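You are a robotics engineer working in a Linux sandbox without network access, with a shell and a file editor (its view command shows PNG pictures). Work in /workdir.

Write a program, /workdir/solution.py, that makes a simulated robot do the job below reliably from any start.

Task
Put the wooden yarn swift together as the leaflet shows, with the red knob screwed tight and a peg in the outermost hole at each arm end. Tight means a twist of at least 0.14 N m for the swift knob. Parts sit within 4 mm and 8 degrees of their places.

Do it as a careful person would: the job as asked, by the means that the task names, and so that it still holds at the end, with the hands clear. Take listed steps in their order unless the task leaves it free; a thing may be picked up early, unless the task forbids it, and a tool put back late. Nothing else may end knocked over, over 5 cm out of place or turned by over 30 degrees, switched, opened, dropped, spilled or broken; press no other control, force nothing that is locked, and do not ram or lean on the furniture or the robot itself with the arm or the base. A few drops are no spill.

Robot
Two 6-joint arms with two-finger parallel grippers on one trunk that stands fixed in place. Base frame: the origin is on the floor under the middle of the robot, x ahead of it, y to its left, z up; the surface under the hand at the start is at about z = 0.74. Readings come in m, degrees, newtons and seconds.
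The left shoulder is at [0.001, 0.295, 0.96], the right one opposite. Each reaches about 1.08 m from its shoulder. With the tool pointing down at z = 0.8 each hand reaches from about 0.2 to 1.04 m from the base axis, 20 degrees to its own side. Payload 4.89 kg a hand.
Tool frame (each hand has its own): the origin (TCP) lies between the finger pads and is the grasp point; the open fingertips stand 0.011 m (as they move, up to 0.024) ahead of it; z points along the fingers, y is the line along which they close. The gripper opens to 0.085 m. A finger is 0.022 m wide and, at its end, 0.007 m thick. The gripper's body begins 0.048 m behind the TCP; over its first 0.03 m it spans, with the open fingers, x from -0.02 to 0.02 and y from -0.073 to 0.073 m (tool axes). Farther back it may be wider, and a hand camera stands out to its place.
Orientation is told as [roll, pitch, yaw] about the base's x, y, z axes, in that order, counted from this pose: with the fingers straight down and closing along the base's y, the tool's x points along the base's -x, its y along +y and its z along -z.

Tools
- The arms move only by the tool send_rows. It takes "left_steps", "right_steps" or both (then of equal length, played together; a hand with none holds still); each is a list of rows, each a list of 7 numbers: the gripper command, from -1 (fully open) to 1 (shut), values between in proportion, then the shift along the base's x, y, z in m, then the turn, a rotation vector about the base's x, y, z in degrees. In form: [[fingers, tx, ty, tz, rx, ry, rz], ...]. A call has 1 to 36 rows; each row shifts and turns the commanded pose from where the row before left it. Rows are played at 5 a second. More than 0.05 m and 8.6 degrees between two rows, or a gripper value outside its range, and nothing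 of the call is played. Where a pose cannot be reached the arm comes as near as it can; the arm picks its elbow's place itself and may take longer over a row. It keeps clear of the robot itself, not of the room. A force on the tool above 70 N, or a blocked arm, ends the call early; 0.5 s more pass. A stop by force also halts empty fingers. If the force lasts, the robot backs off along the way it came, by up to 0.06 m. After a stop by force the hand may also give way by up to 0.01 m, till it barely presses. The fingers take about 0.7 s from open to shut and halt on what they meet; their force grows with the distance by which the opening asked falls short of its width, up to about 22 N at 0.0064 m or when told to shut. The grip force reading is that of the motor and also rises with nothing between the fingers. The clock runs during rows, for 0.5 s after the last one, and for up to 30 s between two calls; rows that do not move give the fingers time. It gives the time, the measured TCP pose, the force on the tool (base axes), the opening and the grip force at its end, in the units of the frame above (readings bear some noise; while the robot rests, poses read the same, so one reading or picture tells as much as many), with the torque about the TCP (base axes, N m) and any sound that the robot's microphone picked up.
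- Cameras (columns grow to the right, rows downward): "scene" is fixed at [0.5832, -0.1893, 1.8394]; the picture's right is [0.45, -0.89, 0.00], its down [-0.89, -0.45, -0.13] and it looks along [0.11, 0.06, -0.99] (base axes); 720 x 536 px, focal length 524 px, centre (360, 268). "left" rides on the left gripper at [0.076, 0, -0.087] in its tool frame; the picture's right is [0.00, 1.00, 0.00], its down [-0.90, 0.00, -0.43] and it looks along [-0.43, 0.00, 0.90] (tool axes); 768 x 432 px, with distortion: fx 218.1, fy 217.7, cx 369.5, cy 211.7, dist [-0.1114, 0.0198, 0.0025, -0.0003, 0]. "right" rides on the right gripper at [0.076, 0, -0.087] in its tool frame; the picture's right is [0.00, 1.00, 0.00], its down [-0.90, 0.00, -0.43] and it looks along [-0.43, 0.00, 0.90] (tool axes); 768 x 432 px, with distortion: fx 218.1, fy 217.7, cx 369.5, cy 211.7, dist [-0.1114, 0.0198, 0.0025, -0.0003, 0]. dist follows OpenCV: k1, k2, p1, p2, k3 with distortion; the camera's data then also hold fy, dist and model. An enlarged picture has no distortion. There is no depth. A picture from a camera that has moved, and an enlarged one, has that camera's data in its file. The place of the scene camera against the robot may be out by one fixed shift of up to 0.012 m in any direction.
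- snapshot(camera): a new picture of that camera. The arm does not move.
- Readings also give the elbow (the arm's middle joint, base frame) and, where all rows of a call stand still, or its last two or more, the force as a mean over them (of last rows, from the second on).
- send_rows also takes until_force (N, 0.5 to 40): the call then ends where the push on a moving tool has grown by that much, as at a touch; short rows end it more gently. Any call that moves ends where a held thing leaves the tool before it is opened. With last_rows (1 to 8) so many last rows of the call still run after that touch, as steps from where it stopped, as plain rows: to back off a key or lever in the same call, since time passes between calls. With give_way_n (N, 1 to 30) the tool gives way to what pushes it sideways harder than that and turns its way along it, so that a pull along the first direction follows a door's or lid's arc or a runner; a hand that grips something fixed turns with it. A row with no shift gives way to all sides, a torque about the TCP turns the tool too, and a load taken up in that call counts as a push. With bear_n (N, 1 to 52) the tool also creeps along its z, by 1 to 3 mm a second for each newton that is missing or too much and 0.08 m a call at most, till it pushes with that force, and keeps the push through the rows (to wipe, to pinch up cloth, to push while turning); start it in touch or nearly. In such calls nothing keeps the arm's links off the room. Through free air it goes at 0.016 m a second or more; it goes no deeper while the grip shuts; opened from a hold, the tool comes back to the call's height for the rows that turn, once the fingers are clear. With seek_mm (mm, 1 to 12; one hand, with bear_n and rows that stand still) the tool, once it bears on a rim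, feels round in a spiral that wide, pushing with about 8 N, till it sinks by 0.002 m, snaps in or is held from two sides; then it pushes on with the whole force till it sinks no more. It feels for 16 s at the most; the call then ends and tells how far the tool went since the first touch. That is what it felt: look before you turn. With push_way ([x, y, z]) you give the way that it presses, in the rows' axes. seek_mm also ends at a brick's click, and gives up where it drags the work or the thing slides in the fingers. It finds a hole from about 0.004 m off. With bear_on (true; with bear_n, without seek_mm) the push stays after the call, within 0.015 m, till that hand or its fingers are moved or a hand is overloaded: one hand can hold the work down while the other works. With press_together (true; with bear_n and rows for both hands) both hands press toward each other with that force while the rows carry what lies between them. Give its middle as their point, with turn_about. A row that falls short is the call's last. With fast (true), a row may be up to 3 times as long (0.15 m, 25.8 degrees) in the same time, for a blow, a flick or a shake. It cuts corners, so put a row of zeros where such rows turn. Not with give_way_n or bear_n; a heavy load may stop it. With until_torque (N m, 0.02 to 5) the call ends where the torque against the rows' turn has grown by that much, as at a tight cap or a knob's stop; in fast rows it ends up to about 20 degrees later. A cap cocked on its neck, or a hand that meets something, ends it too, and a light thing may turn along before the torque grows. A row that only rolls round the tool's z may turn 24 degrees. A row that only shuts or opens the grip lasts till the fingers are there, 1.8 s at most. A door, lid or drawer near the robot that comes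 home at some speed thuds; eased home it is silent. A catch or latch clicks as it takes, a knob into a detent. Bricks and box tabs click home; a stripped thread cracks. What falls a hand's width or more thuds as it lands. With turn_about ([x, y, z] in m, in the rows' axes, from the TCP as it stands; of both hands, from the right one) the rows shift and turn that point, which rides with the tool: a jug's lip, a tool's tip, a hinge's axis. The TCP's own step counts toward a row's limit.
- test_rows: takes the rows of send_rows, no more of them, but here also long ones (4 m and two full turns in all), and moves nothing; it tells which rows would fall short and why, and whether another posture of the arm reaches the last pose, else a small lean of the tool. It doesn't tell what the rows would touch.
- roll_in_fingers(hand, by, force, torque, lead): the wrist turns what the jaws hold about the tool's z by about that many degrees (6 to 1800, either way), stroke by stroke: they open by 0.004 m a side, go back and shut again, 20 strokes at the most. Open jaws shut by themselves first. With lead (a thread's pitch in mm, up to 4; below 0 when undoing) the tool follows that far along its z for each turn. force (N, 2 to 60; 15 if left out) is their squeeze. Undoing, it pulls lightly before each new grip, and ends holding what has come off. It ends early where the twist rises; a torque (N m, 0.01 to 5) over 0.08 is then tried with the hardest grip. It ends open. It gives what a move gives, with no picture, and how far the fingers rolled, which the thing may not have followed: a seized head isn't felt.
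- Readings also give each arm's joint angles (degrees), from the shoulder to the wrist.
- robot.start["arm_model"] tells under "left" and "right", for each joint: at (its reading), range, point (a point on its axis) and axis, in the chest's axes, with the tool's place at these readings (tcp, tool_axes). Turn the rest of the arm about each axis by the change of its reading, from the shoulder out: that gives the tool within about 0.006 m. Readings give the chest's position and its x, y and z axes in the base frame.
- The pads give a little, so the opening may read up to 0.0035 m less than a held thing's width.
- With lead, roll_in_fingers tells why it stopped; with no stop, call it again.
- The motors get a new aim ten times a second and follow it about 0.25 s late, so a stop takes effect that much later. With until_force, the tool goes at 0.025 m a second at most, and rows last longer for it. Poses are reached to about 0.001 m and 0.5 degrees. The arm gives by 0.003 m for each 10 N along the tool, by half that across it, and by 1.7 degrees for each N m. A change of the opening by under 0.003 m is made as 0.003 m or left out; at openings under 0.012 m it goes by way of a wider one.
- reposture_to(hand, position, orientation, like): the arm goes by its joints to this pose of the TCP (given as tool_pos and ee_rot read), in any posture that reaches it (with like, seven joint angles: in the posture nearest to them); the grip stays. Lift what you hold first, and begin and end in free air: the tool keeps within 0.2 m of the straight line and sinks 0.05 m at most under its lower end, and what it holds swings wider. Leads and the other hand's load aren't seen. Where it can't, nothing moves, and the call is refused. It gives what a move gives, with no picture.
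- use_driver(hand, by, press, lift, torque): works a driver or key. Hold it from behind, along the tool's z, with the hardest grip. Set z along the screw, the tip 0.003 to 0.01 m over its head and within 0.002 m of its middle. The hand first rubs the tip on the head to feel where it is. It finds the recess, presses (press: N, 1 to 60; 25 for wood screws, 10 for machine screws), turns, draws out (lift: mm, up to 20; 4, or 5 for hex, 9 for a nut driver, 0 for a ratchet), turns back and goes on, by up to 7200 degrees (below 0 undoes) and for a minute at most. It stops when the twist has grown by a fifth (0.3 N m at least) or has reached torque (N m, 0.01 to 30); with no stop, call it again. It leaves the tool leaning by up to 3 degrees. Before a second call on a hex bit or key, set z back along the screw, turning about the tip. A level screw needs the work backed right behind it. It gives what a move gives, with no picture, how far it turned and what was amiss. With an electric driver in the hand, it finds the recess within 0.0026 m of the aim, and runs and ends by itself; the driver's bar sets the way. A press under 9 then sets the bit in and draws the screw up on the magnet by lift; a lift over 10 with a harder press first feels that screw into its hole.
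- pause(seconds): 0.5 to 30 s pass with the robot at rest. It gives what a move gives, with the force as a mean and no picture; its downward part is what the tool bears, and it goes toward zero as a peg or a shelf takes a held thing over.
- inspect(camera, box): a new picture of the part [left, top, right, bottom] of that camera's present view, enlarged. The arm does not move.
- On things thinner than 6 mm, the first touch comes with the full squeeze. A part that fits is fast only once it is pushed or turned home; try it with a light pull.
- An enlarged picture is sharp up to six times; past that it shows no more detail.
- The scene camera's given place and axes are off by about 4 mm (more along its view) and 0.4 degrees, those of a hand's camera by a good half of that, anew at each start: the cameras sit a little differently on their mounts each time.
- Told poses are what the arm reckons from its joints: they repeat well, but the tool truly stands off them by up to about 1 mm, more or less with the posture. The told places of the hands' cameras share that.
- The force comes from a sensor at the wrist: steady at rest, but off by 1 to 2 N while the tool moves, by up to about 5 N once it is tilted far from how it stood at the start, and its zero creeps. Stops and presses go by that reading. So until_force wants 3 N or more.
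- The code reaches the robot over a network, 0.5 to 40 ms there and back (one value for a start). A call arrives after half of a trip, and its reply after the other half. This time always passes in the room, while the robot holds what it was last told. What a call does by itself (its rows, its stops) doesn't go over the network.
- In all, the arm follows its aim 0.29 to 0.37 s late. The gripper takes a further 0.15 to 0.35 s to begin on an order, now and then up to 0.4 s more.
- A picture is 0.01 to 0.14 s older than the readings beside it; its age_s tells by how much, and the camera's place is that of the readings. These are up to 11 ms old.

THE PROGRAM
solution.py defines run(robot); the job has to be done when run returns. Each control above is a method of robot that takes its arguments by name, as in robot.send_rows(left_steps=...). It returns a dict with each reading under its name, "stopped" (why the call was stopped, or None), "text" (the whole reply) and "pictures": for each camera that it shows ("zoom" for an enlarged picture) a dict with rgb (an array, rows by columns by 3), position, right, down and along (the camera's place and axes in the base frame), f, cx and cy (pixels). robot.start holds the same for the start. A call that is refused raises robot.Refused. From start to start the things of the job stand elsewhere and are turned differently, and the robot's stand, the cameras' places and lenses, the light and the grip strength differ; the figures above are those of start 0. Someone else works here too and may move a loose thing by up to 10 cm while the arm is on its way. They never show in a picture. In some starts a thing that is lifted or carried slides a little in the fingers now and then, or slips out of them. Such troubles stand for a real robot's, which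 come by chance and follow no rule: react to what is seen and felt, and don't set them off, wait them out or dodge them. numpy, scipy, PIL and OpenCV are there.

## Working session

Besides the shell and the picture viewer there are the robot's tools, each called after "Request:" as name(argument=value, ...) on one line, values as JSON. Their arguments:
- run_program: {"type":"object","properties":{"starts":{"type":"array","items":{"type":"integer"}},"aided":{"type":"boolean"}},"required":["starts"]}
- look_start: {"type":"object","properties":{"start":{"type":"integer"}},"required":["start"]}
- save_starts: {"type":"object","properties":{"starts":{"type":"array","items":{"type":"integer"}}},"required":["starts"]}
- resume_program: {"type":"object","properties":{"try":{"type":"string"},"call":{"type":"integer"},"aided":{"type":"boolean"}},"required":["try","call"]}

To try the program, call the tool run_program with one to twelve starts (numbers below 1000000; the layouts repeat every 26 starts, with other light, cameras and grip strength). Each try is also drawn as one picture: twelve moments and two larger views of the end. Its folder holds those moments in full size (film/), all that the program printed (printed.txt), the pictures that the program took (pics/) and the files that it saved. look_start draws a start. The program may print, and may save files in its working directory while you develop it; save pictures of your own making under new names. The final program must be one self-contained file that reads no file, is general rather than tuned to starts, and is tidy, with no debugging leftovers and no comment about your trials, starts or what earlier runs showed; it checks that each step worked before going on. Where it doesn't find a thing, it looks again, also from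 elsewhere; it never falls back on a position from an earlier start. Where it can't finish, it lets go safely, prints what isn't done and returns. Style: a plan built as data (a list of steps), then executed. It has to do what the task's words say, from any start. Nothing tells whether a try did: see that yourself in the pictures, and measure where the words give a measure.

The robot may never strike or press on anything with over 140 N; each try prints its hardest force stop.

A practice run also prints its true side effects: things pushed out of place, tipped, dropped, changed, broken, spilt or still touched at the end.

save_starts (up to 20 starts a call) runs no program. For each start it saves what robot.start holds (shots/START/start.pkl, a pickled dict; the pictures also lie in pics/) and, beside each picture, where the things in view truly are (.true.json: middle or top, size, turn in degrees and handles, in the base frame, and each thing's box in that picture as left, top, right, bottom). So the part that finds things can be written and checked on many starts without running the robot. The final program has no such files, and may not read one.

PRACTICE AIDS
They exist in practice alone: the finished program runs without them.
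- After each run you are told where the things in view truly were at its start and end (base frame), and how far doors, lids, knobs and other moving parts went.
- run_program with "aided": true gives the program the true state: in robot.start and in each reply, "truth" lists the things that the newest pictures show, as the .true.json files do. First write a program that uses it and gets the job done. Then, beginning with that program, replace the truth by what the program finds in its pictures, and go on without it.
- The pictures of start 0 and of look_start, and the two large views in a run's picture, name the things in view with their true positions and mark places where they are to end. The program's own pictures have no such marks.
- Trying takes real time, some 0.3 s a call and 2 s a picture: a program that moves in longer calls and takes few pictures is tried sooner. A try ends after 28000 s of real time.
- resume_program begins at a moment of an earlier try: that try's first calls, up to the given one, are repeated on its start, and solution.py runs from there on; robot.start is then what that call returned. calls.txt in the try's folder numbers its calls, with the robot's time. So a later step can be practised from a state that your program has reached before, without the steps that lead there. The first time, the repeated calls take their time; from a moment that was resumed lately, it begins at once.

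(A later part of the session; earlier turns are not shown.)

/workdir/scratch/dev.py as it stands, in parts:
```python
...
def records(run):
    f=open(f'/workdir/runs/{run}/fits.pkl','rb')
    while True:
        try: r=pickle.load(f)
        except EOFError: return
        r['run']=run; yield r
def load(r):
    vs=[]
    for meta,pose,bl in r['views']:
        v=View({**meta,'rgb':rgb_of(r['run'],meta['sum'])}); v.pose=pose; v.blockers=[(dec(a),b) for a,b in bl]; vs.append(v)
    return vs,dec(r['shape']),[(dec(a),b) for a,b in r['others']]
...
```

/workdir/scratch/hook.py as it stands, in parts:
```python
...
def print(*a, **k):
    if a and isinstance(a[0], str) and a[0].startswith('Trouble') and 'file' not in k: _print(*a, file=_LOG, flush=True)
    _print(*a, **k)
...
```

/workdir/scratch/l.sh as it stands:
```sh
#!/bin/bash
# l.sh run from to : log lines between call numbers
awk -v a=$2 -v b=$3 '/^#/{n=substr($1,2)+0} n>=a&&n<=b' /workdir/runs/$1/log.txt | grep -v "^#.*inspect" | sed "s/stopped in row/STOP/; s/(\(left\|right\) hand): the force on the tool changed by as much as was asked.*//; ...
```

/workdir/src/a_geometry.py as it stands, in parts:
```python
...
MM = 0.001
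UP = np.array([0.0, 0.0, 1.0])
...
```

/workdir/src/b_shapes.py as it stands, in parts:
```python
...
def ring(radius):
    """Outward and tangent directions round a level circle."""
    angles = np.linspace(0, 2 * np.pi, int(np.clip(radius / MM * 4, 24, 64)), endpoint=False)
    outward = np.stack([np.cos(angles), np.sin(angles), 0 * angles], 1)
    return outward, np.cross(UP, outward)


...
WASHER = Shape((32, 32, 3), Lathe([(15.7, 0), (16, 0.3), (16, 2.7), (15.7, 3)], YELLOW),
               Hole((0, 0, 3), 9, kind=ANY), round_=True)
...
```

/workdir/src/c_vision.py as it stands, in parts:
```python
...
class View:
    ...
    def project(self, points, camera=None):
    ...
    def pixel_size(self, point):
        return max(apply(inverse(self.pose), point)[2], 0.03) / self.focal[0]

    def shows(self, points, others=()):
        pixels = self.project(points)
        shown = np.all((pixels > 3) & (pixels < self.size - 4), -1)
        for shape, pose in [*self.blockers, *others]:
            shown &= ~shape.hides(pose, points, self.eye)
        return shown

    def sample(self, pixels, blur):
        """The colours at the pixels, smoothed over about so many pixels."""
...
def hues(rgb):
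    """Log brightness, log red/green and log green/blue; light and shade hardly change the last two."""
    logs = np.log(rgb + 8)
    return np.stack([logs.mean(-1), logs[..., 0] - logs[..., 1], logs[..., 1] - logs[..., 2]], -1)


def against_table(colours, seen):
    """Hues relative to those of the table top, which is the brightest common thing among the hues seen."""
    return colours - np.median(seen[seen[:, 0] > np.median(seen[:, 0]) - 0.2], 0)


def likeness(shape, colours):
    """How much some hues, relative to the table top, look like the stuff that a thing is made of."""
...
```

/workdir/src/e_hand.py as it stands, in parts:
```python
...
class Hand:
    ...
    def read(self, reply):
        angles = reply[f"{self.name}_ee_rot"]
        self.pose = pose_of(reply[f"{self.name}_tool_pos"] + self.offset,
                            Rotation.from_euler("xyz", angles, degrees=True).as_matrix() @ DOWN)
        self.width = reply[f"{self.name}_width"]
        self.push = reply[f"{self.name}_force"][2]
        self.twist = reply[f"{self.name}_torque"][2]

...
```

```bash
cd /workdir; cat > scratch/sk.py <<'EOF'
exec(open('/workdir/scratch/dev.py').read())
def seeks(run):
    f=open(f'/workdir/runs/{run}/seeks.pkl','rb')
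    while True:
        try: r=pickle.load(f)
        except EOFError: return
        r['run']=run; yield r
def all_seeks(pat='042_*'):
    import os
    for d in sorted(glob.glob('/workdir/runs/'+pat)):
        if os.path.exists(d+'/seeks.pkl'): yield from seeks(os.path.basename(d))
EOF
cat scratch/m.py; ls runs/042_start24 | head -80 | tr '\n' ' '; ls runs/042_start24/pics | head -60 | tr '\n' ' '; ./scratch/l.sh 042_start24 185 205
```

```text
import sys,glob,cv2,numpy as np
# m.py run cols size fitnumbers...
run,cols,size=sys.argv[1],int(sys.argv[2]),int(sys.argv[3]); ims=[]
for a in sys.argv[4:]:
    f=(glob.glob(f'/workdir/runs/{run}/f{int(a):03d}_*.jpg') if a.isdigit() else glob.glob(f'/workdir/runs/{run}/{a}'))[0]
    im=cv2.imread(f); k=size/max(im.shape[:2]); im=cv2.resize(im,None,fx=k,fy=k,interpolation=cv2.INTER_AREA)
    cv2.putText(im,f.split('/')[-1][:-4],(4,16),0,0.55,(255,255,0),1,cv2.LINE_AA); ims.append(im)
h=max(i.shape[0] for i in ims); w=max(i.shape[1] for i in ims)
W=np.zeros((h*((len(ims)+cols-1)//cols),w*cols,3),np.uint8)
for k,i in enumerate(ims): W[k//cols*h:k//cols*h+i.shape[0],k%cols*w:k%cols*w+i.shape[1]]=i
cv2.imwrite('/workdir/scratch/a.png',W)
calls.txt f004_RACK.jpg f007_LOWER_ARM.jpg f008_UPPER_ARM.jpg f011_LOWER_ARM.jpg f012_UPPER_ARM.jpg f015_LOWER_ARM.jpg f016_UPPER_ARM.jpg f019_PIN_FOOT.jpg f020_CROSS_FOOT.jpg f023_PIN_FOOT.jpg f024_CROSS_FOOT.jpg f026_KNOB.jpg f028_SPACER.jpg f029_LOWER_ARM.jpg f030_LOWER_ARM.jpg f031_LOWER_ARM.jpg f032_LOWER_ARM.jpg f033_LOWER_ARM.jpg f034_LOWER_ARM.jpg f035_LOWER_ARM.jpg f036_LOWER_ARM.jpg f037_LOWER_ARM.jpg f038_LOWER_ARM.jpg f039_LOWER_ARM.jpg f040_LOWER_ARM.jpg f041_LOWER_ARM.jpg f042_LOWER_ARM.jpg f043_LOWER_ARM.jpg f044_LOWER_ARM.jpg f045_LOWER_ARM.jpg f046_LOWER_ARM.jpg f047_UPPER_ARM.jpg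 f048_UPPER_ARM.jpg f049_UPPER_ARM.jpg f050_UPPER_ARM.jpg f051_UPPER_ARM.jpg f052_UPPER_ARM.jpg f053_UPPER_ARM.jpg f054_UPPER_ARM.jpg f055_UPPER_ARM.jpg f056_UPPER_ARM.jpg f057_UPPER_ARM.jpg f058_UPPER_ARM.jpg f059_UPPER_ARM.jpg f060_UPPER_ARM.jpg f061_UPPER_ARM.jpg f062_UPPER_ARM.jpg f063_UPPER_ARM.jpg f064_UPPER_ARM.jpg f065_LOWER_ARM.jpg f066_LOWER_ARM.jpg f067_LOWER_ARM.jpg f068_LOWER_ARM.jpg f069_PIN_FOOT.jpg f070_PIN_FOOT.jpg f071_PIN_FOOT.jpg f072_PIN_FOOT.jpg f073_CROSS_FOOT.jpg f074_CROSS_FOOT.jpg f075_CROSS_FOOT.jpg f076_GROUP.jpg f077_PIN.jpg f078_GROUP.jpg f079_PIN.jpg f080_CROSS_FOOT.jpg f081_CROSS_FOOT.jpg f082_CROSS_FOOT.jpg f083_SPACER.jpg f084_SPACER.jpg f085_SPACER.jpg f086_GROUP.jpg f087_PIN.jpg f088_GROUP.jpg f089_PIN.jpg f090_SPACER.jpg f091_SPACER.jpg f092_SPACER.jpg f093_WASHER.jpg f094_WASHER.jpg 000_left.json 000_left.png 000_right.json 000_right.png 000_scene.json 000_scene.png 003_left.json 003_left.png 004_right.json 004_right.png 005_zoom.json 005_zoom.png 007_zoom.json 007_zoom.png 008_zoom.json 008_zoom.png 009_zoom.json 009_zoom.png 010_zoom.json 010_zoom.png 012_zoom.json 012_zoom.png 013_zoom.json 013_zoom.png 014_zoom.json 014_zoom.png 018_zoom.json 018_zoom.png 021_zoom.json 021_zoom.png 023_zoom.json 023_zoom.png 026_zoom.json 026_zoom.png 029_zoom.json 029_zoom.png 031_zoom.json 031_zoom.png 035_zoom.json 035_zoom.png 038_zoom.json 038_zoom.png 040_zoom.json 040_zoom.png 043_zoom.json 043_zoom.png 046_zoom.json 046_zoom.png 048_zoom.json 048_zoom.png 052_zoom.json 052_zoom.png 063_zoom.json 063_zoom.png 070_zoom.json 070_zoom.png 074_zoom.json 074_zoom.png 085_zoom.json 085_zoom.png #185 t389.4 r 7r d[0. 0. 99.8] -> [746.8 -191.6 940.7] [0.1, -0.4, 15.3] w10.0 F[-0.3, -0.3, 0.3] T[0.04, -0.02, -0.01] e75.0
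#186 t393.6 r 17r d[-246.9 -488.2 110. ] -> [499.3 -680.5 1051.5] [0.0, 0.5, 0.2] w10.0 F[-0.4, 0.8, 0.0] T[-0.13, -0.02, 0.0] e101.6
#187 t397.7 l 14r d[219.5 -380.4 46.5] -> [719.1 139.6 1096.1] [0.2, -10.2, 0.0] w85.2 F[-1.0, -0.1, 0.6] T[0.0, -0.13, 0.02] e70.1
#188 t401.7 r 12r d[220.3 280. 46.8] -> [719.2 -400.3 1097.4] [0.0, -9.7, -0.1] w85.2 F[-0.7, 0.4, 0.6] T[-0.06, -0.05, -0.01] e81.3
#189 snapshot left 
#190 snapshot right 
 fit128 GROUP #189 [726.9 121.5 739.8] yaw -45.0 sl 0.0 d[-1.6 -0.1 -0.2] score 0.90 end:0.98 hole:1.00 lip:0.77 pin:0.80 side:0.84 sockets:0.98
 fit129 GROUP #189 [726.8 121.4 739.8] yaw -45.0 sl 0.0 d[-0.8 0.6 -0.2] score 0.90 end:0.93 hole:1.00 lip:0.73 side:0.84 sockets:0.99
 fit130 GROUP #189 [727. 121.5 739.8] yaw -44.9 sl 0.0 d[0.1 0. -0.2] score 0.89 end:1.00 pin:0.84 side:0.84
 fit131 RACK #190 [762.9 -417.3 739.9] yaw -0.4 sl 0.0 d[-0.1 -0.2 -0.1] score 0.78 end:0.99 lip:0.14 notch:1.00 side:1.00
 fit132 RACK #191 [764.3 -416.5 739.6] yaw -0.4 sl 0.0 d[0.3 0.1 -0.2] score 0.94 end:0.77 lip:1.00 notch:1.00 side:1.00
 VERIFY rack 0.89
 fit133 KNOB #189 [799.5 286.4 739.5] yaw 0.0 sl 0.0 d[1.1 -0.9 -0.5] score 0.96 body:0.96
 fit134 KNOB #192 [800. 287.4 739.9] yaw 0.0 sl 0.0 d[-0.2 -0.1 0.4] score 0.91 body:0.91
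 VERIFY knob 0.93
#193 t408.1 l 14r d[-219.5 380.4 -46.5] -> [500.4 519.6 1050.3] [0.2, 0.0, 0.1] w85.2 F[0.1, -0.6, 1.0] T[0.08, 0.03, 0.02] e110.1
#194 t410.6 r 9r d[-1.9 58.4 -183.2] -> [717.6 -341.7 914.7] [0.2, 0.3, 7.6] w85.2 F[-0.2, -0.8, 0.5] T[0.11, -0.02, 0.02] e88.8
#196 t413.2 r 9r d[85. 157.4 68. ] -> [802.4 -184.6 982.6] [0.2, 0.3, 7.6] w85.2 F[0.2, -0.7, 0.2] T[0.09, 0.03, 0.0] e56.8
#198 t415.8 r 9r d[-124.2 128.8 -67.9] -> [678.9 -55.6 914.9] [0.2, 0.3, 7.6] w85.2 F[0.6, -0.7, 0.3] T[0.1, 0.11, 0.03] e77.5
 SEEK135 WASHER guess [747. -191.7] -> [743. -263.9 747.4] yaw 31.2 sl 27.4 tilt 27 score 0.56 3s
 GRIP 7.7s ('right', 'washer', 'cost', 1.7, (0.0), 'open', 46, '[749.1 -259.7 767. ] yaw -159.3 sl 20.2')
#200 t426.5 r 10r d[69.8 -204.2 -101.7] -> [747.7 -259.7 813.1] [-5.0, 19.9, 20.6] w62.4 F[-0.1, -0.6, 0.4] T[0.07, -0.03, 0.01] e65.4
 fit136 GROUP #201 [742.1 -266.4 748.7] yaw 34.0 sl 0.0 d[-0.7 -0.2 -0. ] score 0.61 body:0.42 hole:0.79
#202 t428.5 r 6r d[-0.3 -2.6 -10.4] -> [747.8 -262. 803.4] [-4.9, 19.9, 23.4] w46.4 F[-0.1, 0.0, 0.0] T[-0.02, -0.01, 0.04] e66.4
#203 t431.4 r 11r d[0. 0. -35.7] uf5 -> [748. -261.7 767.6] [-4.9, 19.9, 23.4] w46.4 F[-0.5, -0.5, 0.0] T[0.04, -0.06, 0.02] e67.4
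#204 t433.1 r 1r d[0. 0. 0.] -> [748. -261.9 768.7] [-4.9, 19.9, 23.5] w0.0 F[0.0, 0.8, 2.5] T[0.02, -0.05, 0.02] e67.4
#205 t434.6 r 1r d[0. 0. 0.] -> [747.9 -261.8 767.5] [-4.9, 19.9, 23.5] w46.1 F[-0.1, -0.6, 0.2] T[0.07, -0.02, 0.0] e67.5
Trouble: the washer did not come between the fingers as it should
== RECOVER call 205 t 434.6
```

```bash
cd /workdir; python - <<'EOF'
import cv2,numpy as np
ims=[]
for r,n in (('042_start24','190_right'),('042_start32',None),('042_start23',None)):
    import glob
    if n: f=f'runs/{r}/pics/{n}.png'
    else: f=[g for g in sorted(glob.glob(f'runs/{r}/pics/*_right.png'))][-1]
    print(f); im=cv2.imread(f); ims.append(cv2.resize(im[60:330,200:620],None,fx=1.7,fy=1.7,interpolation=cv2.INTER_CUBIC))
for r,g in (('042_start24','s135_1*'),('042_start32','s169_1*'),('042_start23','s296_1*')):
    im=cv2.imread(glob.glob(f'runs/{r}/{g}')[0]); k=min(714/im.shape[1],459/im.shape[0]); im=cv2.resize(im,None,fx=k,fy=k); W=np.zeros_like(ims[0]); W[:im.shape[0],:im.shape[1]]=im[:459,:714]; ims.append(W)
cv2.imwrite('scratch/a.png',np.vstack([np.hstack([ims[i],ims[i+3]]) for i in range(3)]))
EOF
```

```text
runs/042_start24/pics/190_right.png[ WARN:0@0.008] global loadsave.cpp:275 findDecoder imread_('runs/042_start24/pics/190_right.png'): can't open/read file: check file path/integrity
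Traceback (most recent call last):
  File "<stdin>", line 7, in <module>
TypeError: 'NoneType' object is not subscriptable
```

View /workdir/scratch/a.png

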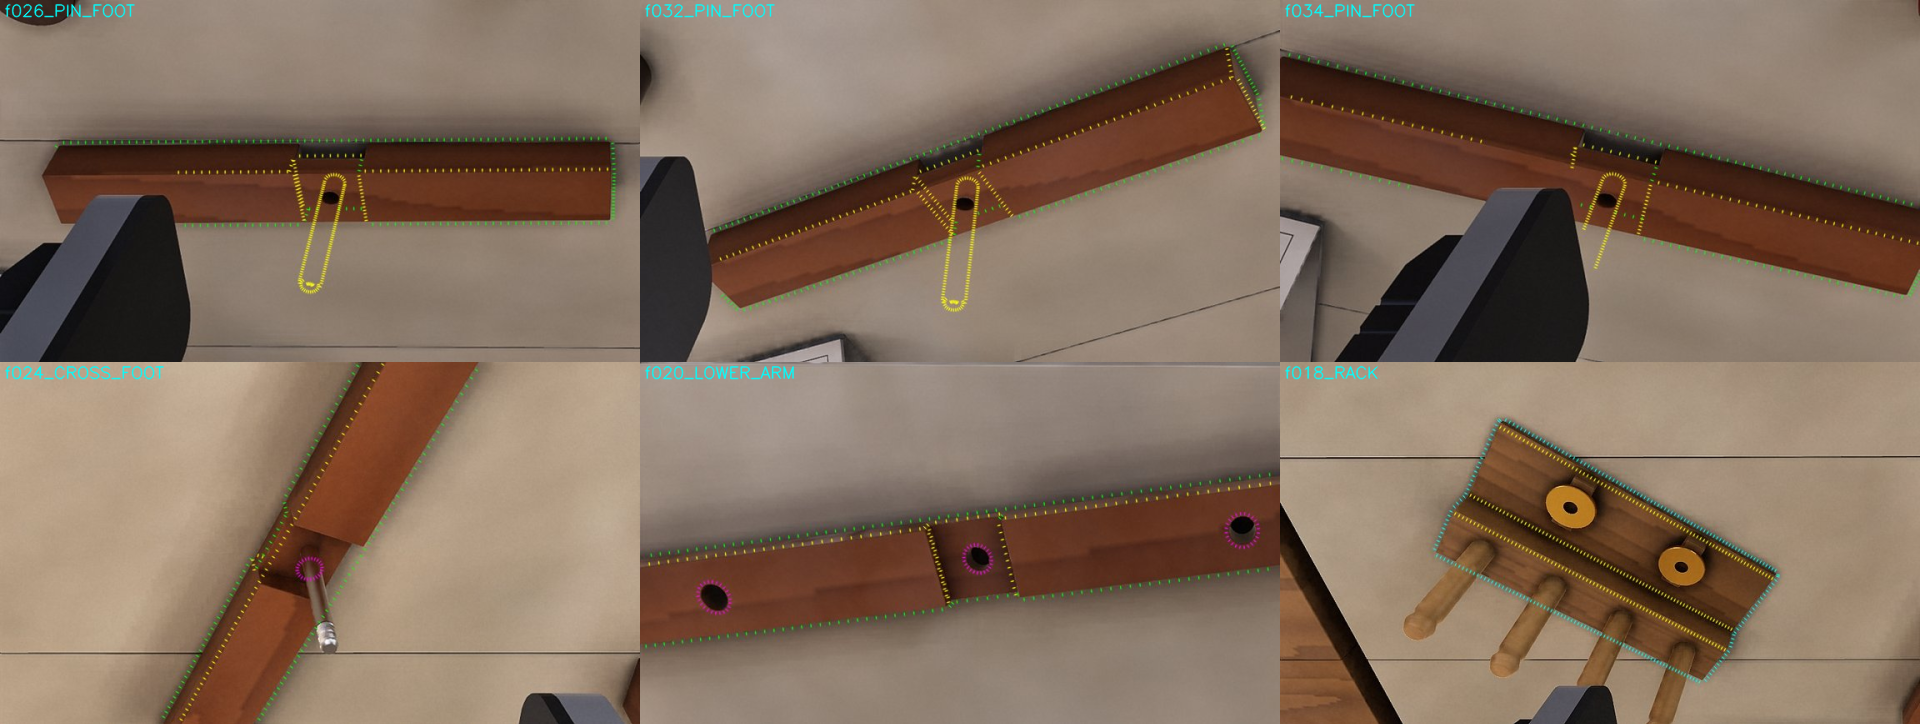

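```bash
cd /workdir; python - <<'EOF'
import cv2,numpy as np,glob
ims=[]
for r in ('042_start24','042_start32','042_start23'):
    f=[g for g in sorted(glob.glob(f'runs/{r}/pics/*_right.png'))][2 if r!='042_start23' else -1]
    print(f, len(glob.glob(f'runs/{r}/pics/*_right.png'))); im=cv2.imread(f); ims.append(cv2.resize(im[60:330,150:570],None,fx=1.7,fy=1.7,interpolation=cv2.INTER_CUBIC))
for r,g in (('042_start24','s135_1*'),('042_start32','s169_1*'),('042_start23','s296_1*')):
    im=cv2.imread(glob.glob(f'runs/{r}/{g}')[0]); k=min(714/im.shape[1],459/im.shape[0]); im=cv2.resize(im,None,fx=k,fy=k); W=np.zeros_like(ims[0]); W[:im.shape[0],:im.shape[1]]=im[:459,:714]; ims.append(W)
cv2.imwrite('scratch/a.png',np.vstack([np.hstack([ims[i],ims[i+3]]) for i in range(3)]))
EOF
```

```text
runs/042_start24/pics/227_right.png 6
runs/042_start32/pics/244_right.png 8
runs/042_start23/pics/475_right.png 14
```

View /workdir/scratch/a.png

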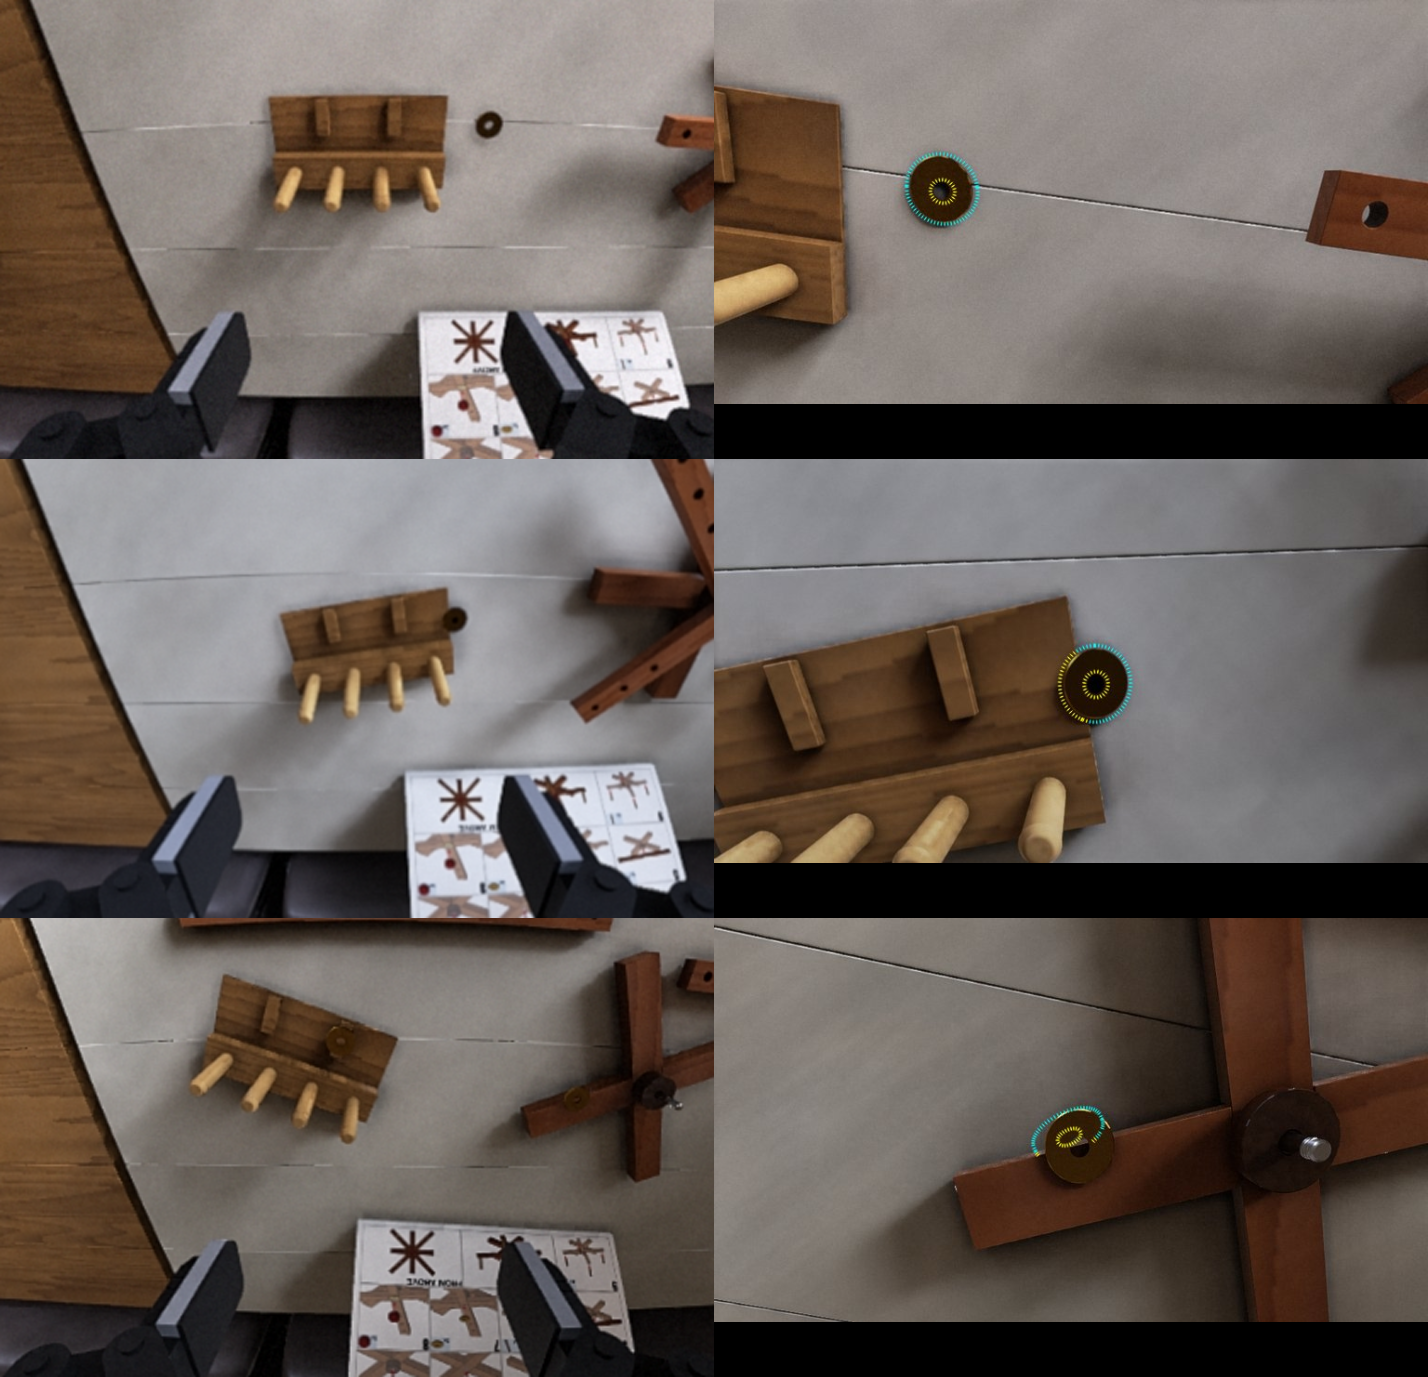

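```bash
cd /workdir; cat > scratch/t20.py <<'EOF'
exec(open('/workdir/scratch/sk.py').read())
TRUE={('042_start13',186):(698.3,-61,740),('042_start23',253):None,('042_start25',135):(761,-352,740),('042_start27',141):(815.1,-308.6,740),('042_start28',135):(764.4,-394.5,740),('042_start29',254):(764.5,-66,740),('042_start32',169):(793,-299.3,743.6),('042_start4',257):(771.2,-328.6,740),('042_start7',219):(809.9,-359.7,740)}
for r in all_seeks():
    k=(r['run'],r['n'])
    if TRUE.get(k) is None: continue
    vs,sh,ot=load(r); p=np.array(TRUE[k])*MM
    pts=p+ring(10*MM)[0]*10*MM+UP*3*MM
    for v in vs:
        allc=hues(v.rgb[::8,::8]).reshape(-1,3)
        c=against_table(hues(v.sample(v.project(pts),1.5)),allc)
        print(k,'rgb',np.median(v.sample(v.project(pts),1.5),0).round(),'hue',np.median(c,0),'like',likeness(WASHER,c).mean().round(2), 'shown',v.shows(pts).mean())
    # wide pictures
    import os
    f=open(f'/workdir/runs/{r["run"]}/fits.pkl','rb'); last={}
    for q in records(r['run']):
        if q['n']>r['n']: break
        if q['views'][0][0].get('dist') is not None: last[q['views'][0][0]['no']]=q
    for no in sorted(last)[-2:]:
        v=load(last[no])[0][0]
        if v.shows(pts).all():
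            allc=hues(v.rgb[::4,::4]).reshape(-1,3); c=against_table(hues(v.sample(v.project(pts),0.8)),allc)
            print('    wide',no,'rgb',np.median(v.sample(v.project(pts),0.8),0).round(),'hue',np.median(c,0),'like',likeness(WASHER,c).mean().round(2),'px',round(v.pixel_size(p)*1000,1))
EOF
python scratch/t20.py
```

```text
('042_start13', 186) rgb [62. 31.  5.] hue [-1.38  0.47  0.98] like 0.71 shown 1.0
('042_start13', 186) rgb [62. 33.  6.] hue [-1.3   0.42  1.  ] like 1.0 shown 1.0
('042_start13', 186) rgb [74. 40.  7.] hue [-1.29  0.42  1.06] like 1.0 shown 1.0
    wide 247 rgb [53. 30.  9.] hue [-1.14  0.4   0.7 ] like 0.29 px 1.8
    wide 248 rgb [56. 31.  7.] hue [-1.08  0.37  0.8 ] like 0.66 px 1.8
('042_start25', 135) rgb [77. 47. 10.] hue [-1.28  0.37  1.09] like 1.0 shown 1.0
('042_start25', 135) rgb [90. 56. 14.] hue [-1.16  0.35  1.07] like 1.0 shown 1.0
('042_start25', 135) rgb [125.  78.  20.] hue [-0.88  0.37  1.08] like 1.0 shown 1.0
    wide 183 rgb [133.  96.  59.] hue [-0.53  0.23  0.39] like 0.13 px 1.9
    wide 184 rgb [59. 36. 15.] hue [-1.09  0.33  0.62] like 0.17 px 2.0
('042_start27', 141) rgb [87. 55. 11.] hue [-1.24  0.37  1.11] like 1.0 shown 1.0
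('042_start27', 141) rgb [103.  66.  15.] hue [-1.07  0.36  1.08] like 1.0 shown 1.0
('042_start27', 141) rgb [179. 122.  32.] hue [-0.46  0.32  1.11] like 1.0 shown 1.0
    wide 197 rgb [166. 121.  69.] hue [-0.35  0.26  0.48] like 0.04 px 2.1
    wide 198 rgb [85. 56. 18.] hue [-1.07  0.33  0.8 ] like 0.8 px 2.1
('042_start28', 135) rgb [63. 37.  6.] hue [-1.21  0.36  1.03] like 1.0 shown 1.0
('042_start28', 135) rgb [76. 48.  9.] hue [-1.08  0.33  1.03] like 1.0 shown 1.0
('042_start28', 135) rgb [123.  76.  17.] hue [-0.67  0.36  1.08] like 1.0 shown 1.0
    wide 185 rgb [117.  80.  30.] hue [-0.45  0.29  0.65] like 0.38 px 1.9
    wide 186 rgb [81. 52. 14.] hue [-0.77  0.29  0.86] like 0.92 px 2.0
('042_start29', 254) rgb [61. 34.  5.] hue [-1.69  0.46  1.13] like 1.0 shown 1.0
('042_start29', 254) rgb [55. 29.  5.] hue [-1.76  0.48  1.02] like 0.99 shown 1.0
('042_start29', 254) rgb [75. 33.  5.] hue [-1.57  0.64  1.12] like 0.96 shown 1.0
    wide 341 rgb [72. 39. 19.] hue [-0.97  0.43  0.49] like 0.0 px 2.0
    wide 342 rgb [73. 48. 25.] hue [-0.76  0.24  0.45] like 0.05 px 2.0
('042_start32', 169) rgb [49. 29.  5.] hue [-1.53  0.41  1.06] like 1.0 shown 1.0
('042_start32', 169) rgb [31. 16.  2.] hue [-1.85  0.46  0.88] like 0.84 shown 1.0
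('042_start32', 169) rgb [63. 36.  6.] hue [-1.44  0.49  1.17] like 1.0 shown 1.0
    wide 294 rgb [89. 58. 23.] hue [-0.86  0.37  0.8 ] like 0.61 px 2.0
    wide 295 rgb [45. 28.  9.] hue [-1.43  0.37  0.7 ] like 0.47 px 2.0
('042_start4', 257) rgb [84. 50. 10.] hue [-0.97  0.33  1.06] like 1.0 shown 1.0
('042_start4', 257) rgb [97. 63. 15.] hue [-0.78  0.27  0.97] like 1.0 shown 1.0
('042_start4', 257) rgb [118.  72.  17.] hue [-0.68  0.33  1.02] like 1.0 shown 1.0
    wide 330 rgb [86. 54. 20.] hue [-0.78  0.31  0.68] like 0.4 px 2.0
    wide 331 rgb [86. 56. 18.] hue [-0.85  0.28  0.73] like 0.51 px 2.0
('042_start7', 219) rgb [46. 29.  6.] hue [-1.45  0.38  1.  ] like 1.0 shown 1.0
('042_start7', 219) rgb [50. 28.  5.] hue [-1.58  0.45  1.04] like 1.0 shown 1.0
('042_start7', 219) rgb [84. 47.  9.] hue [-1.1   0.48  1.19] like 1.0 shown 1.0
    wide 290 rgb [64. 39. 14.] hue [-0.99  0.43  0.74] like 0.42 px 2.1
    wide 291 rgb [39. 25. 13.] hue [-1.26  0.33  0.47] like 0.0 px 2.1
```

```bash
cd /workdir; for r in 042_start25 042_start28 042_start4 042_start27 042_start7 042_start13 042_start29; do echo "== $r"; grep -A8 -E "SEEK.*WASHER.* 740\. \]" runs/$r/log.txt | grep -v inspect | sed "s/stopped in row/STOP/; s/  */ /g" | cut -c1-170 | grep -vE "fit|GRIP" ; done
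```

```text
== 042_start25
 SEEK144 WASHER guess [ 762. -348.9] -> [ 761. -352.7 740. ] yaw -33.9 sl 0.0 tilt 0 score 0.94 3s
#218 t435.8 send r 9r d[ 35.6 -152.4 -105.7] -> [ 760.3 -353.2 808.7] [0.2, 0.2, -4.0] w61.9 F[0.0, 0.1, -0.5] T[-0.01, 0.0, 0.01] e85.9
#220 t437.7 send r 6r d[ 1.2 0.7 -10.7] -> [ 761.3 -352.3 798. ] [0.2, 0.2, -4.0] w45.9 F[0.1, 0.4, -0.7] T[-0.05, 0.01, 0.02] e86.0
#221 t440.5 send r 11r d[ 0. 0. -35.] {'until_force': 5} -> [ 762.2 -352.3 762.4] [0.2, 0.2, -4.0] w45.9 F[0.4, -0.1, -0.1] T[0.0, 0.03, 0.02] e86.6
#222 t442.5 send r 1r d[0. 0. 0.] -> [ 762.2 -352.3 762.7] [0.2, 0.2, -4.0] w31.6 F[0.7, 0.1, 0.5] T[-0.05, 0.08, 0.02] e86.6
#223 t444.0 send r 4r d[ 0. 0. 15.] -> [ 762. -352.3 777.6] [0.2, 0.2, -4.0] w31.6 F[0.1, 1.1, -0.4] T[-0.15, 0.0, 0.0] e86.3
== 042_start28
 SEEK135 WASHER guess [ 760. -397.5] -> [ 764.4 -394.5 740. ] yaw -143.4 sl 0.0 tilt 0 score 0.94 3s
#196 t410.7 send r 14r d[ 30.2 -147.1 -106.3] -> [ 764.6 -394.9 808.1] [0.1, 0.2, -83.0] w62.4 F[0.3, -0.1, 0.5] T[0.01, 0.04, 0.0] e85.8
#198 t412.6 send r 6r d[ -0.3 0.6 -10.2] -> [ 764.5 -393.7 798.1] [0.1, 0.2, -83.5] w46.4 F[0.4, -0.2, 0.7] T[0.03, 0.06, -0.01] e86.1
#199 t414.5 send r 6r d[-0.2 -0.6 -0.2] -> [ 763.6 -395. 798.2] [0.1, 0.2, -83.5] w46.4 F[0.6, -0.1, 0.7] T[0.02, 0.09, -0.01] e86.3
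#200 t416.3 send r 6r d[ 0.5 0.5 -0.2] -> [ 764.6 -393.6 797.3] [0.1, 0.2, -83.5] w46.4 F[0.0, 0.0, 0.4] T[0.02, 0.0, 0.0] e86.1
#201 t418.1 send r 6r d[-0.2 -0.4 0.3] -> [ 764.6 -394.7 797.5] [0.1, 0.2, -83.5] w46.4 F[0.6, -0.1, 0.7] T[0.0, 0.07, 0.0] e86.1
--
 SEEK144 WASHER guess [ 760. -397.5] -> [ 764.2 -394.5 740. ] yaw 153.6 sl 0.0 tilt 0 score 0.96 4s
#223 t461.8 send r 14r d[ 29.9 -147.1 -106.3] -> [ 764.1 -395. 808.1] [0.1, -0.1, -86.6] w62.4 F[0.1, -0.2, 0.5] T[0.03, 0.03, 0.01] e86.0
#225 t463.7 send r 6r d[ 0. 0.8 -10.2] -> [ 763.7 -393.8 797.7] [0.1, -0.1, -86.6] w46.4 F[0.5, -0.1, 0.8] T[0.01, 0.05, 0.0] e86.4
#226 t466.4 send r 10r d[ 0. 0. -34.8] {'until_force': 5} -> [ 763.9 -393.7 762.6] [0.1, -0.1, -86.6] w46.4 F[0.4, -0.1, 0.8] T[0.01, 0.04, 0.01] e87.0
#227 t467.6 send r 1r d[0. 0. 0.] -> [ 763.9 -393.6 763.1] [0.1, -0.1, -86.6] w31.6 F[0.6, -0.1, 1.8] T[0.02, 0.03, 0.0] e87.0
#228 t469.0 send r 4r d[ 0. 0. 15.] -> [ 764. -393.5 777.9] [0.1, -0.1, -86.6] w31.6 F[0.4, -0.4, 0.0] T[0.04, 0.04, -0.01] e86.8
== 042_start4
 SEEK257 WASHER guess [ 771.1 -326.9] -> [ 771.2 -328.6 740. ] yaw -144.7 sl 0.0 tilt 0 score 0.95 4s
#343 t665.3 send r 8r d[ 40.7 -149.2 -105.9] -> [ 771.9 -328.1 808.2] [-0.4, 0.0, -4.5] w62.5 F[-0.2, -0.2, 0.5] T[0.03, -0.02, 0.0] e83.1
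#345 t667.2 send r 6r d[-0.9 -0.6 -9.5] -> [ 770.7 -328.7 798.8] [-0.4, 0.0, -4.5] w46.4 F[-0.2, -0.2, 0.8] T[0.04, -0.02, 0.01] e83.6
#346 t670.1 send r 11r d[ 0. 0. -35.1] {'until_force': 5} -> [ 770.7 -328.7 764.2] [-0.4, 0.0, -4.5] w46.4 F[0.4, -0.1, 0.5] T[0.01, 0.06, 0.01] e84.3
#347 t671.5 send r 1r d[0. 0. 0.] -> [ 771.1 -327.8 766.6] [-0.3, -0.1, -4.5] w0.0 F[-0.6, 1.5, 6.9] T[0.06, 0.04, 0.0] e84.3
#348 t673.6 send r 1r d[0. 0. 0.] -> [ 770.8 -328. 766.1] [-0.4, 0.0, -4.5] w46.1 F[0.2, -0.1, 0.2] T[0.01, 0.02, 0.0] e84.3
--
 SEEK272 WASHER guess [ 771. -328.7] -> [ 771.8 -332.8 740. ] yaw -140.8 sl 0.0 tilt 0 score 0.94 4s
#370 t715.8 send r 9r d[ 40.6 -150.8 -105.9] -> [ 772.3 -332.9 808.1] [0.3, 0.0, -0.6] w61.9 F[0.3, 0.0, 0.7] T[0.0, 0.05, 0.01] e83.2
#372 t717.7 send r 6r d[-0.5 -0. -9.4] -> [ 771.5 -332.9 798.8] [0.3, 0.0, -0.6] w46.1 F[0.3, -0.2, 0.6] T[0.02, 0.04, 0.02] e83.5
#373 t720.6 send r 11r d[ 0. 0. -35.1] {'until_force': 5} -> [ 771.6 -333. 763.5] [0.3, 0.0, -0.6] w46.1 F[0.0, -0.3, 0.9] T[0.04, 0.0, 0.0] e84.3
#374 t722.6 send r 1r d[0. 0. 0.] -> [ 771.5 -333. 763.5] [0.3, 0.0, -0.6] w32.0 F[-0.1, -0.4, 0.8] T[0.08, 0.0, 0.01] e84.3
#375 t724.1 send r 4r d[ 0. 0. 15.] -> [ 771.4 -332.7 778.3] [0.3, 0.0, -0.6] w32.0 F[0.0, -0.1, -0.1] T[0.02, 0.0, -0.01] e84.1
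== 042_start27
 SEEK141 WASHER guess [ 799.4 -272.3] -> [ 815.1 -308.6 740. ] yaw 36.4 sl 0.0 tilt 0 score 1.00 3s
#210 t423.7 send r 9r d[ 67.9 -179.7 -105.7] -> [ 815.8 -308.3 808.3] [-0.1, 0.1, -3.4] w62.4 F[0.1, 0.0, -0.2] T[0.0, 0.01, -0.01] e72.6
#212 t425.7 send r 6r d[ -0.6 -0.8 -10.4] -> [ 815.4 -309.4 798. ] [-0.1, 0.1, -3.4] w46.4 F[-0.4, 0.5, 0.2] T[-0.07, -0.08, 0.02] e73.0
#213 t428.6 send r 11r d[ 0. 0. -35.1] {'until_force': 5} -> [ 815.6 -309.5 762.8] [-0.1, 0.0, -3.4] w46.4 F[0.0, -0.2, 0.2] T[0.02, 0.0, 0.0] e73.8
#214 t430.5 send r 1r d[0. 0. 0.] -> [ 815.5 -309.4 763.3] [-0.1, 0.0, -3.4] w32.0 F[-0.1, -0.4, 2.4] T[-0.02, 0.03, 0.0] e73.8
#215 t432.0 send r 4r d[ 0. 0. 15.] -> [ 815.2 -309.3 777.8] [0.0, 0.0, -3.4] w32.0 F[0.0, 0.0, -1.0] T[0.02, -0.01, -0.01] e73.7
== 042_start7
 SEEK219 WASHER guess [ 802.1 -285.3] -> [ 809.9 -359.7 740. ] yaw 35.3 sl 0.0 tilt 0 score 0.93 3s
#301 t601.6 send r 14r d[ 57. -218.8 -105.9] -> [ 809.8 -359.7 809. ] [0.0, 0.1, -74.9] w62.1 F[0.2, 0.5, -0.5] T[-0.06, 0.03, -0.01] e75.4
#303 t603.5 send r 6r d[ 0.4 -0. -11. ] -> [ 810. -359.6 797.7] [0.0, 0.1, -74.9] w46.1 F[-0.1, 0.6, 0.0] T[-0.07, -0.02, 0.0] e75.8
#304 t606.1 send r 10r d[ 0. 0. -34.7] {'until_force': 5} -> [ 809.9 -359.7 762.8] [0.0, 0.1, -74.9] w46.1 F[-0.2, 0.3, 0.2] T[-0.04, -0.03, 0.02] e76.5
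#305 t607.5 send r 1r d[0. 0. 0.] -> [ 809.8 -359.7 763.5] [0.0, 0.1, -74.9] w31.9 F[-0.3, 0.1, -0.2] T[-0.02, -0.06, 0.0] e76.5
#306 t609.0 send r 4r d[ 0. 0. 15.] -> [ 809.8 -359.7 777.9] [0.0, 0.1, -74.9] w31.9 F[-0.5, -0.1, -1.0] T[0.02, -0.07, -0.01] e76.2
== 042_start13
 SEEK200 WASHER guess [697.6 -63.1] -> [698.3 -61. 740. ] yaw 33.6 sl 0.0 tilt 0 score 0.97 4s
#280 t583.9 send r 10r d[ 92.7 -118.6 -106.2] -> [697.1 -62. 809.7] [0.0, 0.2, 63.3] w62.3 F[0.4, 0.6, -0.3] T[-0.08, 0.04, 0.0] e80.0
#282 t585.8 send r 6r d[ 1.3 1.4 -11.2] -> [698.4 -60.4 798.4] [0.0, 0.2, 63.3] w46.4 F[0.5, 0.1, -0.3] T[-0.02, 0.07, 0.0] e80.0
#283 t588.5 send r 10r d[ 0. 0. -34.9] {'until_force': 5} -> [698.5 -60.7 763.8] [0.0, 0.2, 63.3] w46.4 F[0.9, -0.1, 0.7] T[0.0, 0.12, 0.0] e80.7
#284 t590.3 send r 1r d[0. 0. 0.] -> [698.5 -60.7 763.8] [0.0, 0.2, 63.3] w31.7 F[0.8, 0.0, 0.4] T[-0.03, 0.1, 0.0] e80.7
#285 t591.7 send r 4r d[ 0. 0. 15.] -> [698.4 -60.8 778.7] [0.0, 0.2, 63.3] w31.7 F[0.4, 0.1, -1.2] T[-0.02, 0.04, -0.02] e80.5
== 042_start29
 SEEK254 WASHER guess [ 740.1 -122.1] -> [764.5 -66. 740. ] yaw -166.3 sl 0.0 tilt 0 score 0.87 4s
#354 t691.2 send r 12r d[ 104.4 -72.4 -106.1] -> [765. -65.6 807.2] [0.2, -0.1, -46.5] w62.4 F[0.4, 0.5, 0.1] T[-0.08, 0.07, 0.0] e66.8
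#356 t693.1 send r 6r d[ 0.1 -0.1 -9.3] -> [765.2 -65.7 798. ] [0.2, -0.1, -46.5] w46.4 F[0.1, 1.0, 0.9] T[-0.15, 0.0, 0.0] e67.1
#357 t695.9 send r 11r d[ 0. 0. -35.1] {'until_force': 5} -> [764.8 -65.5 762.9] [0.2, -0.1, -46.5] w46.4 F[0.4, 0.6, 0.7] T[-0.09, 0.06, 0.01] e67.9
#358 t697.7 send r 1r d[0. 0. 0.] -> [765.5 -65.6 763.3] [0.1, 0.0, -46.5] w32.0 F[-0.1, 0.8, 3.2] T[-0.11, 0.02, 0.0] e67.6
#359 t699.1 send r 4r d[ 0. 0. 15.] -> [765.1 -65.9 777.6] [0.1, -0.1, -46.5] w32.0 F[0.2, 0.5, -0.3] T[-0.08, 0.01, -0.02] e67.4
```

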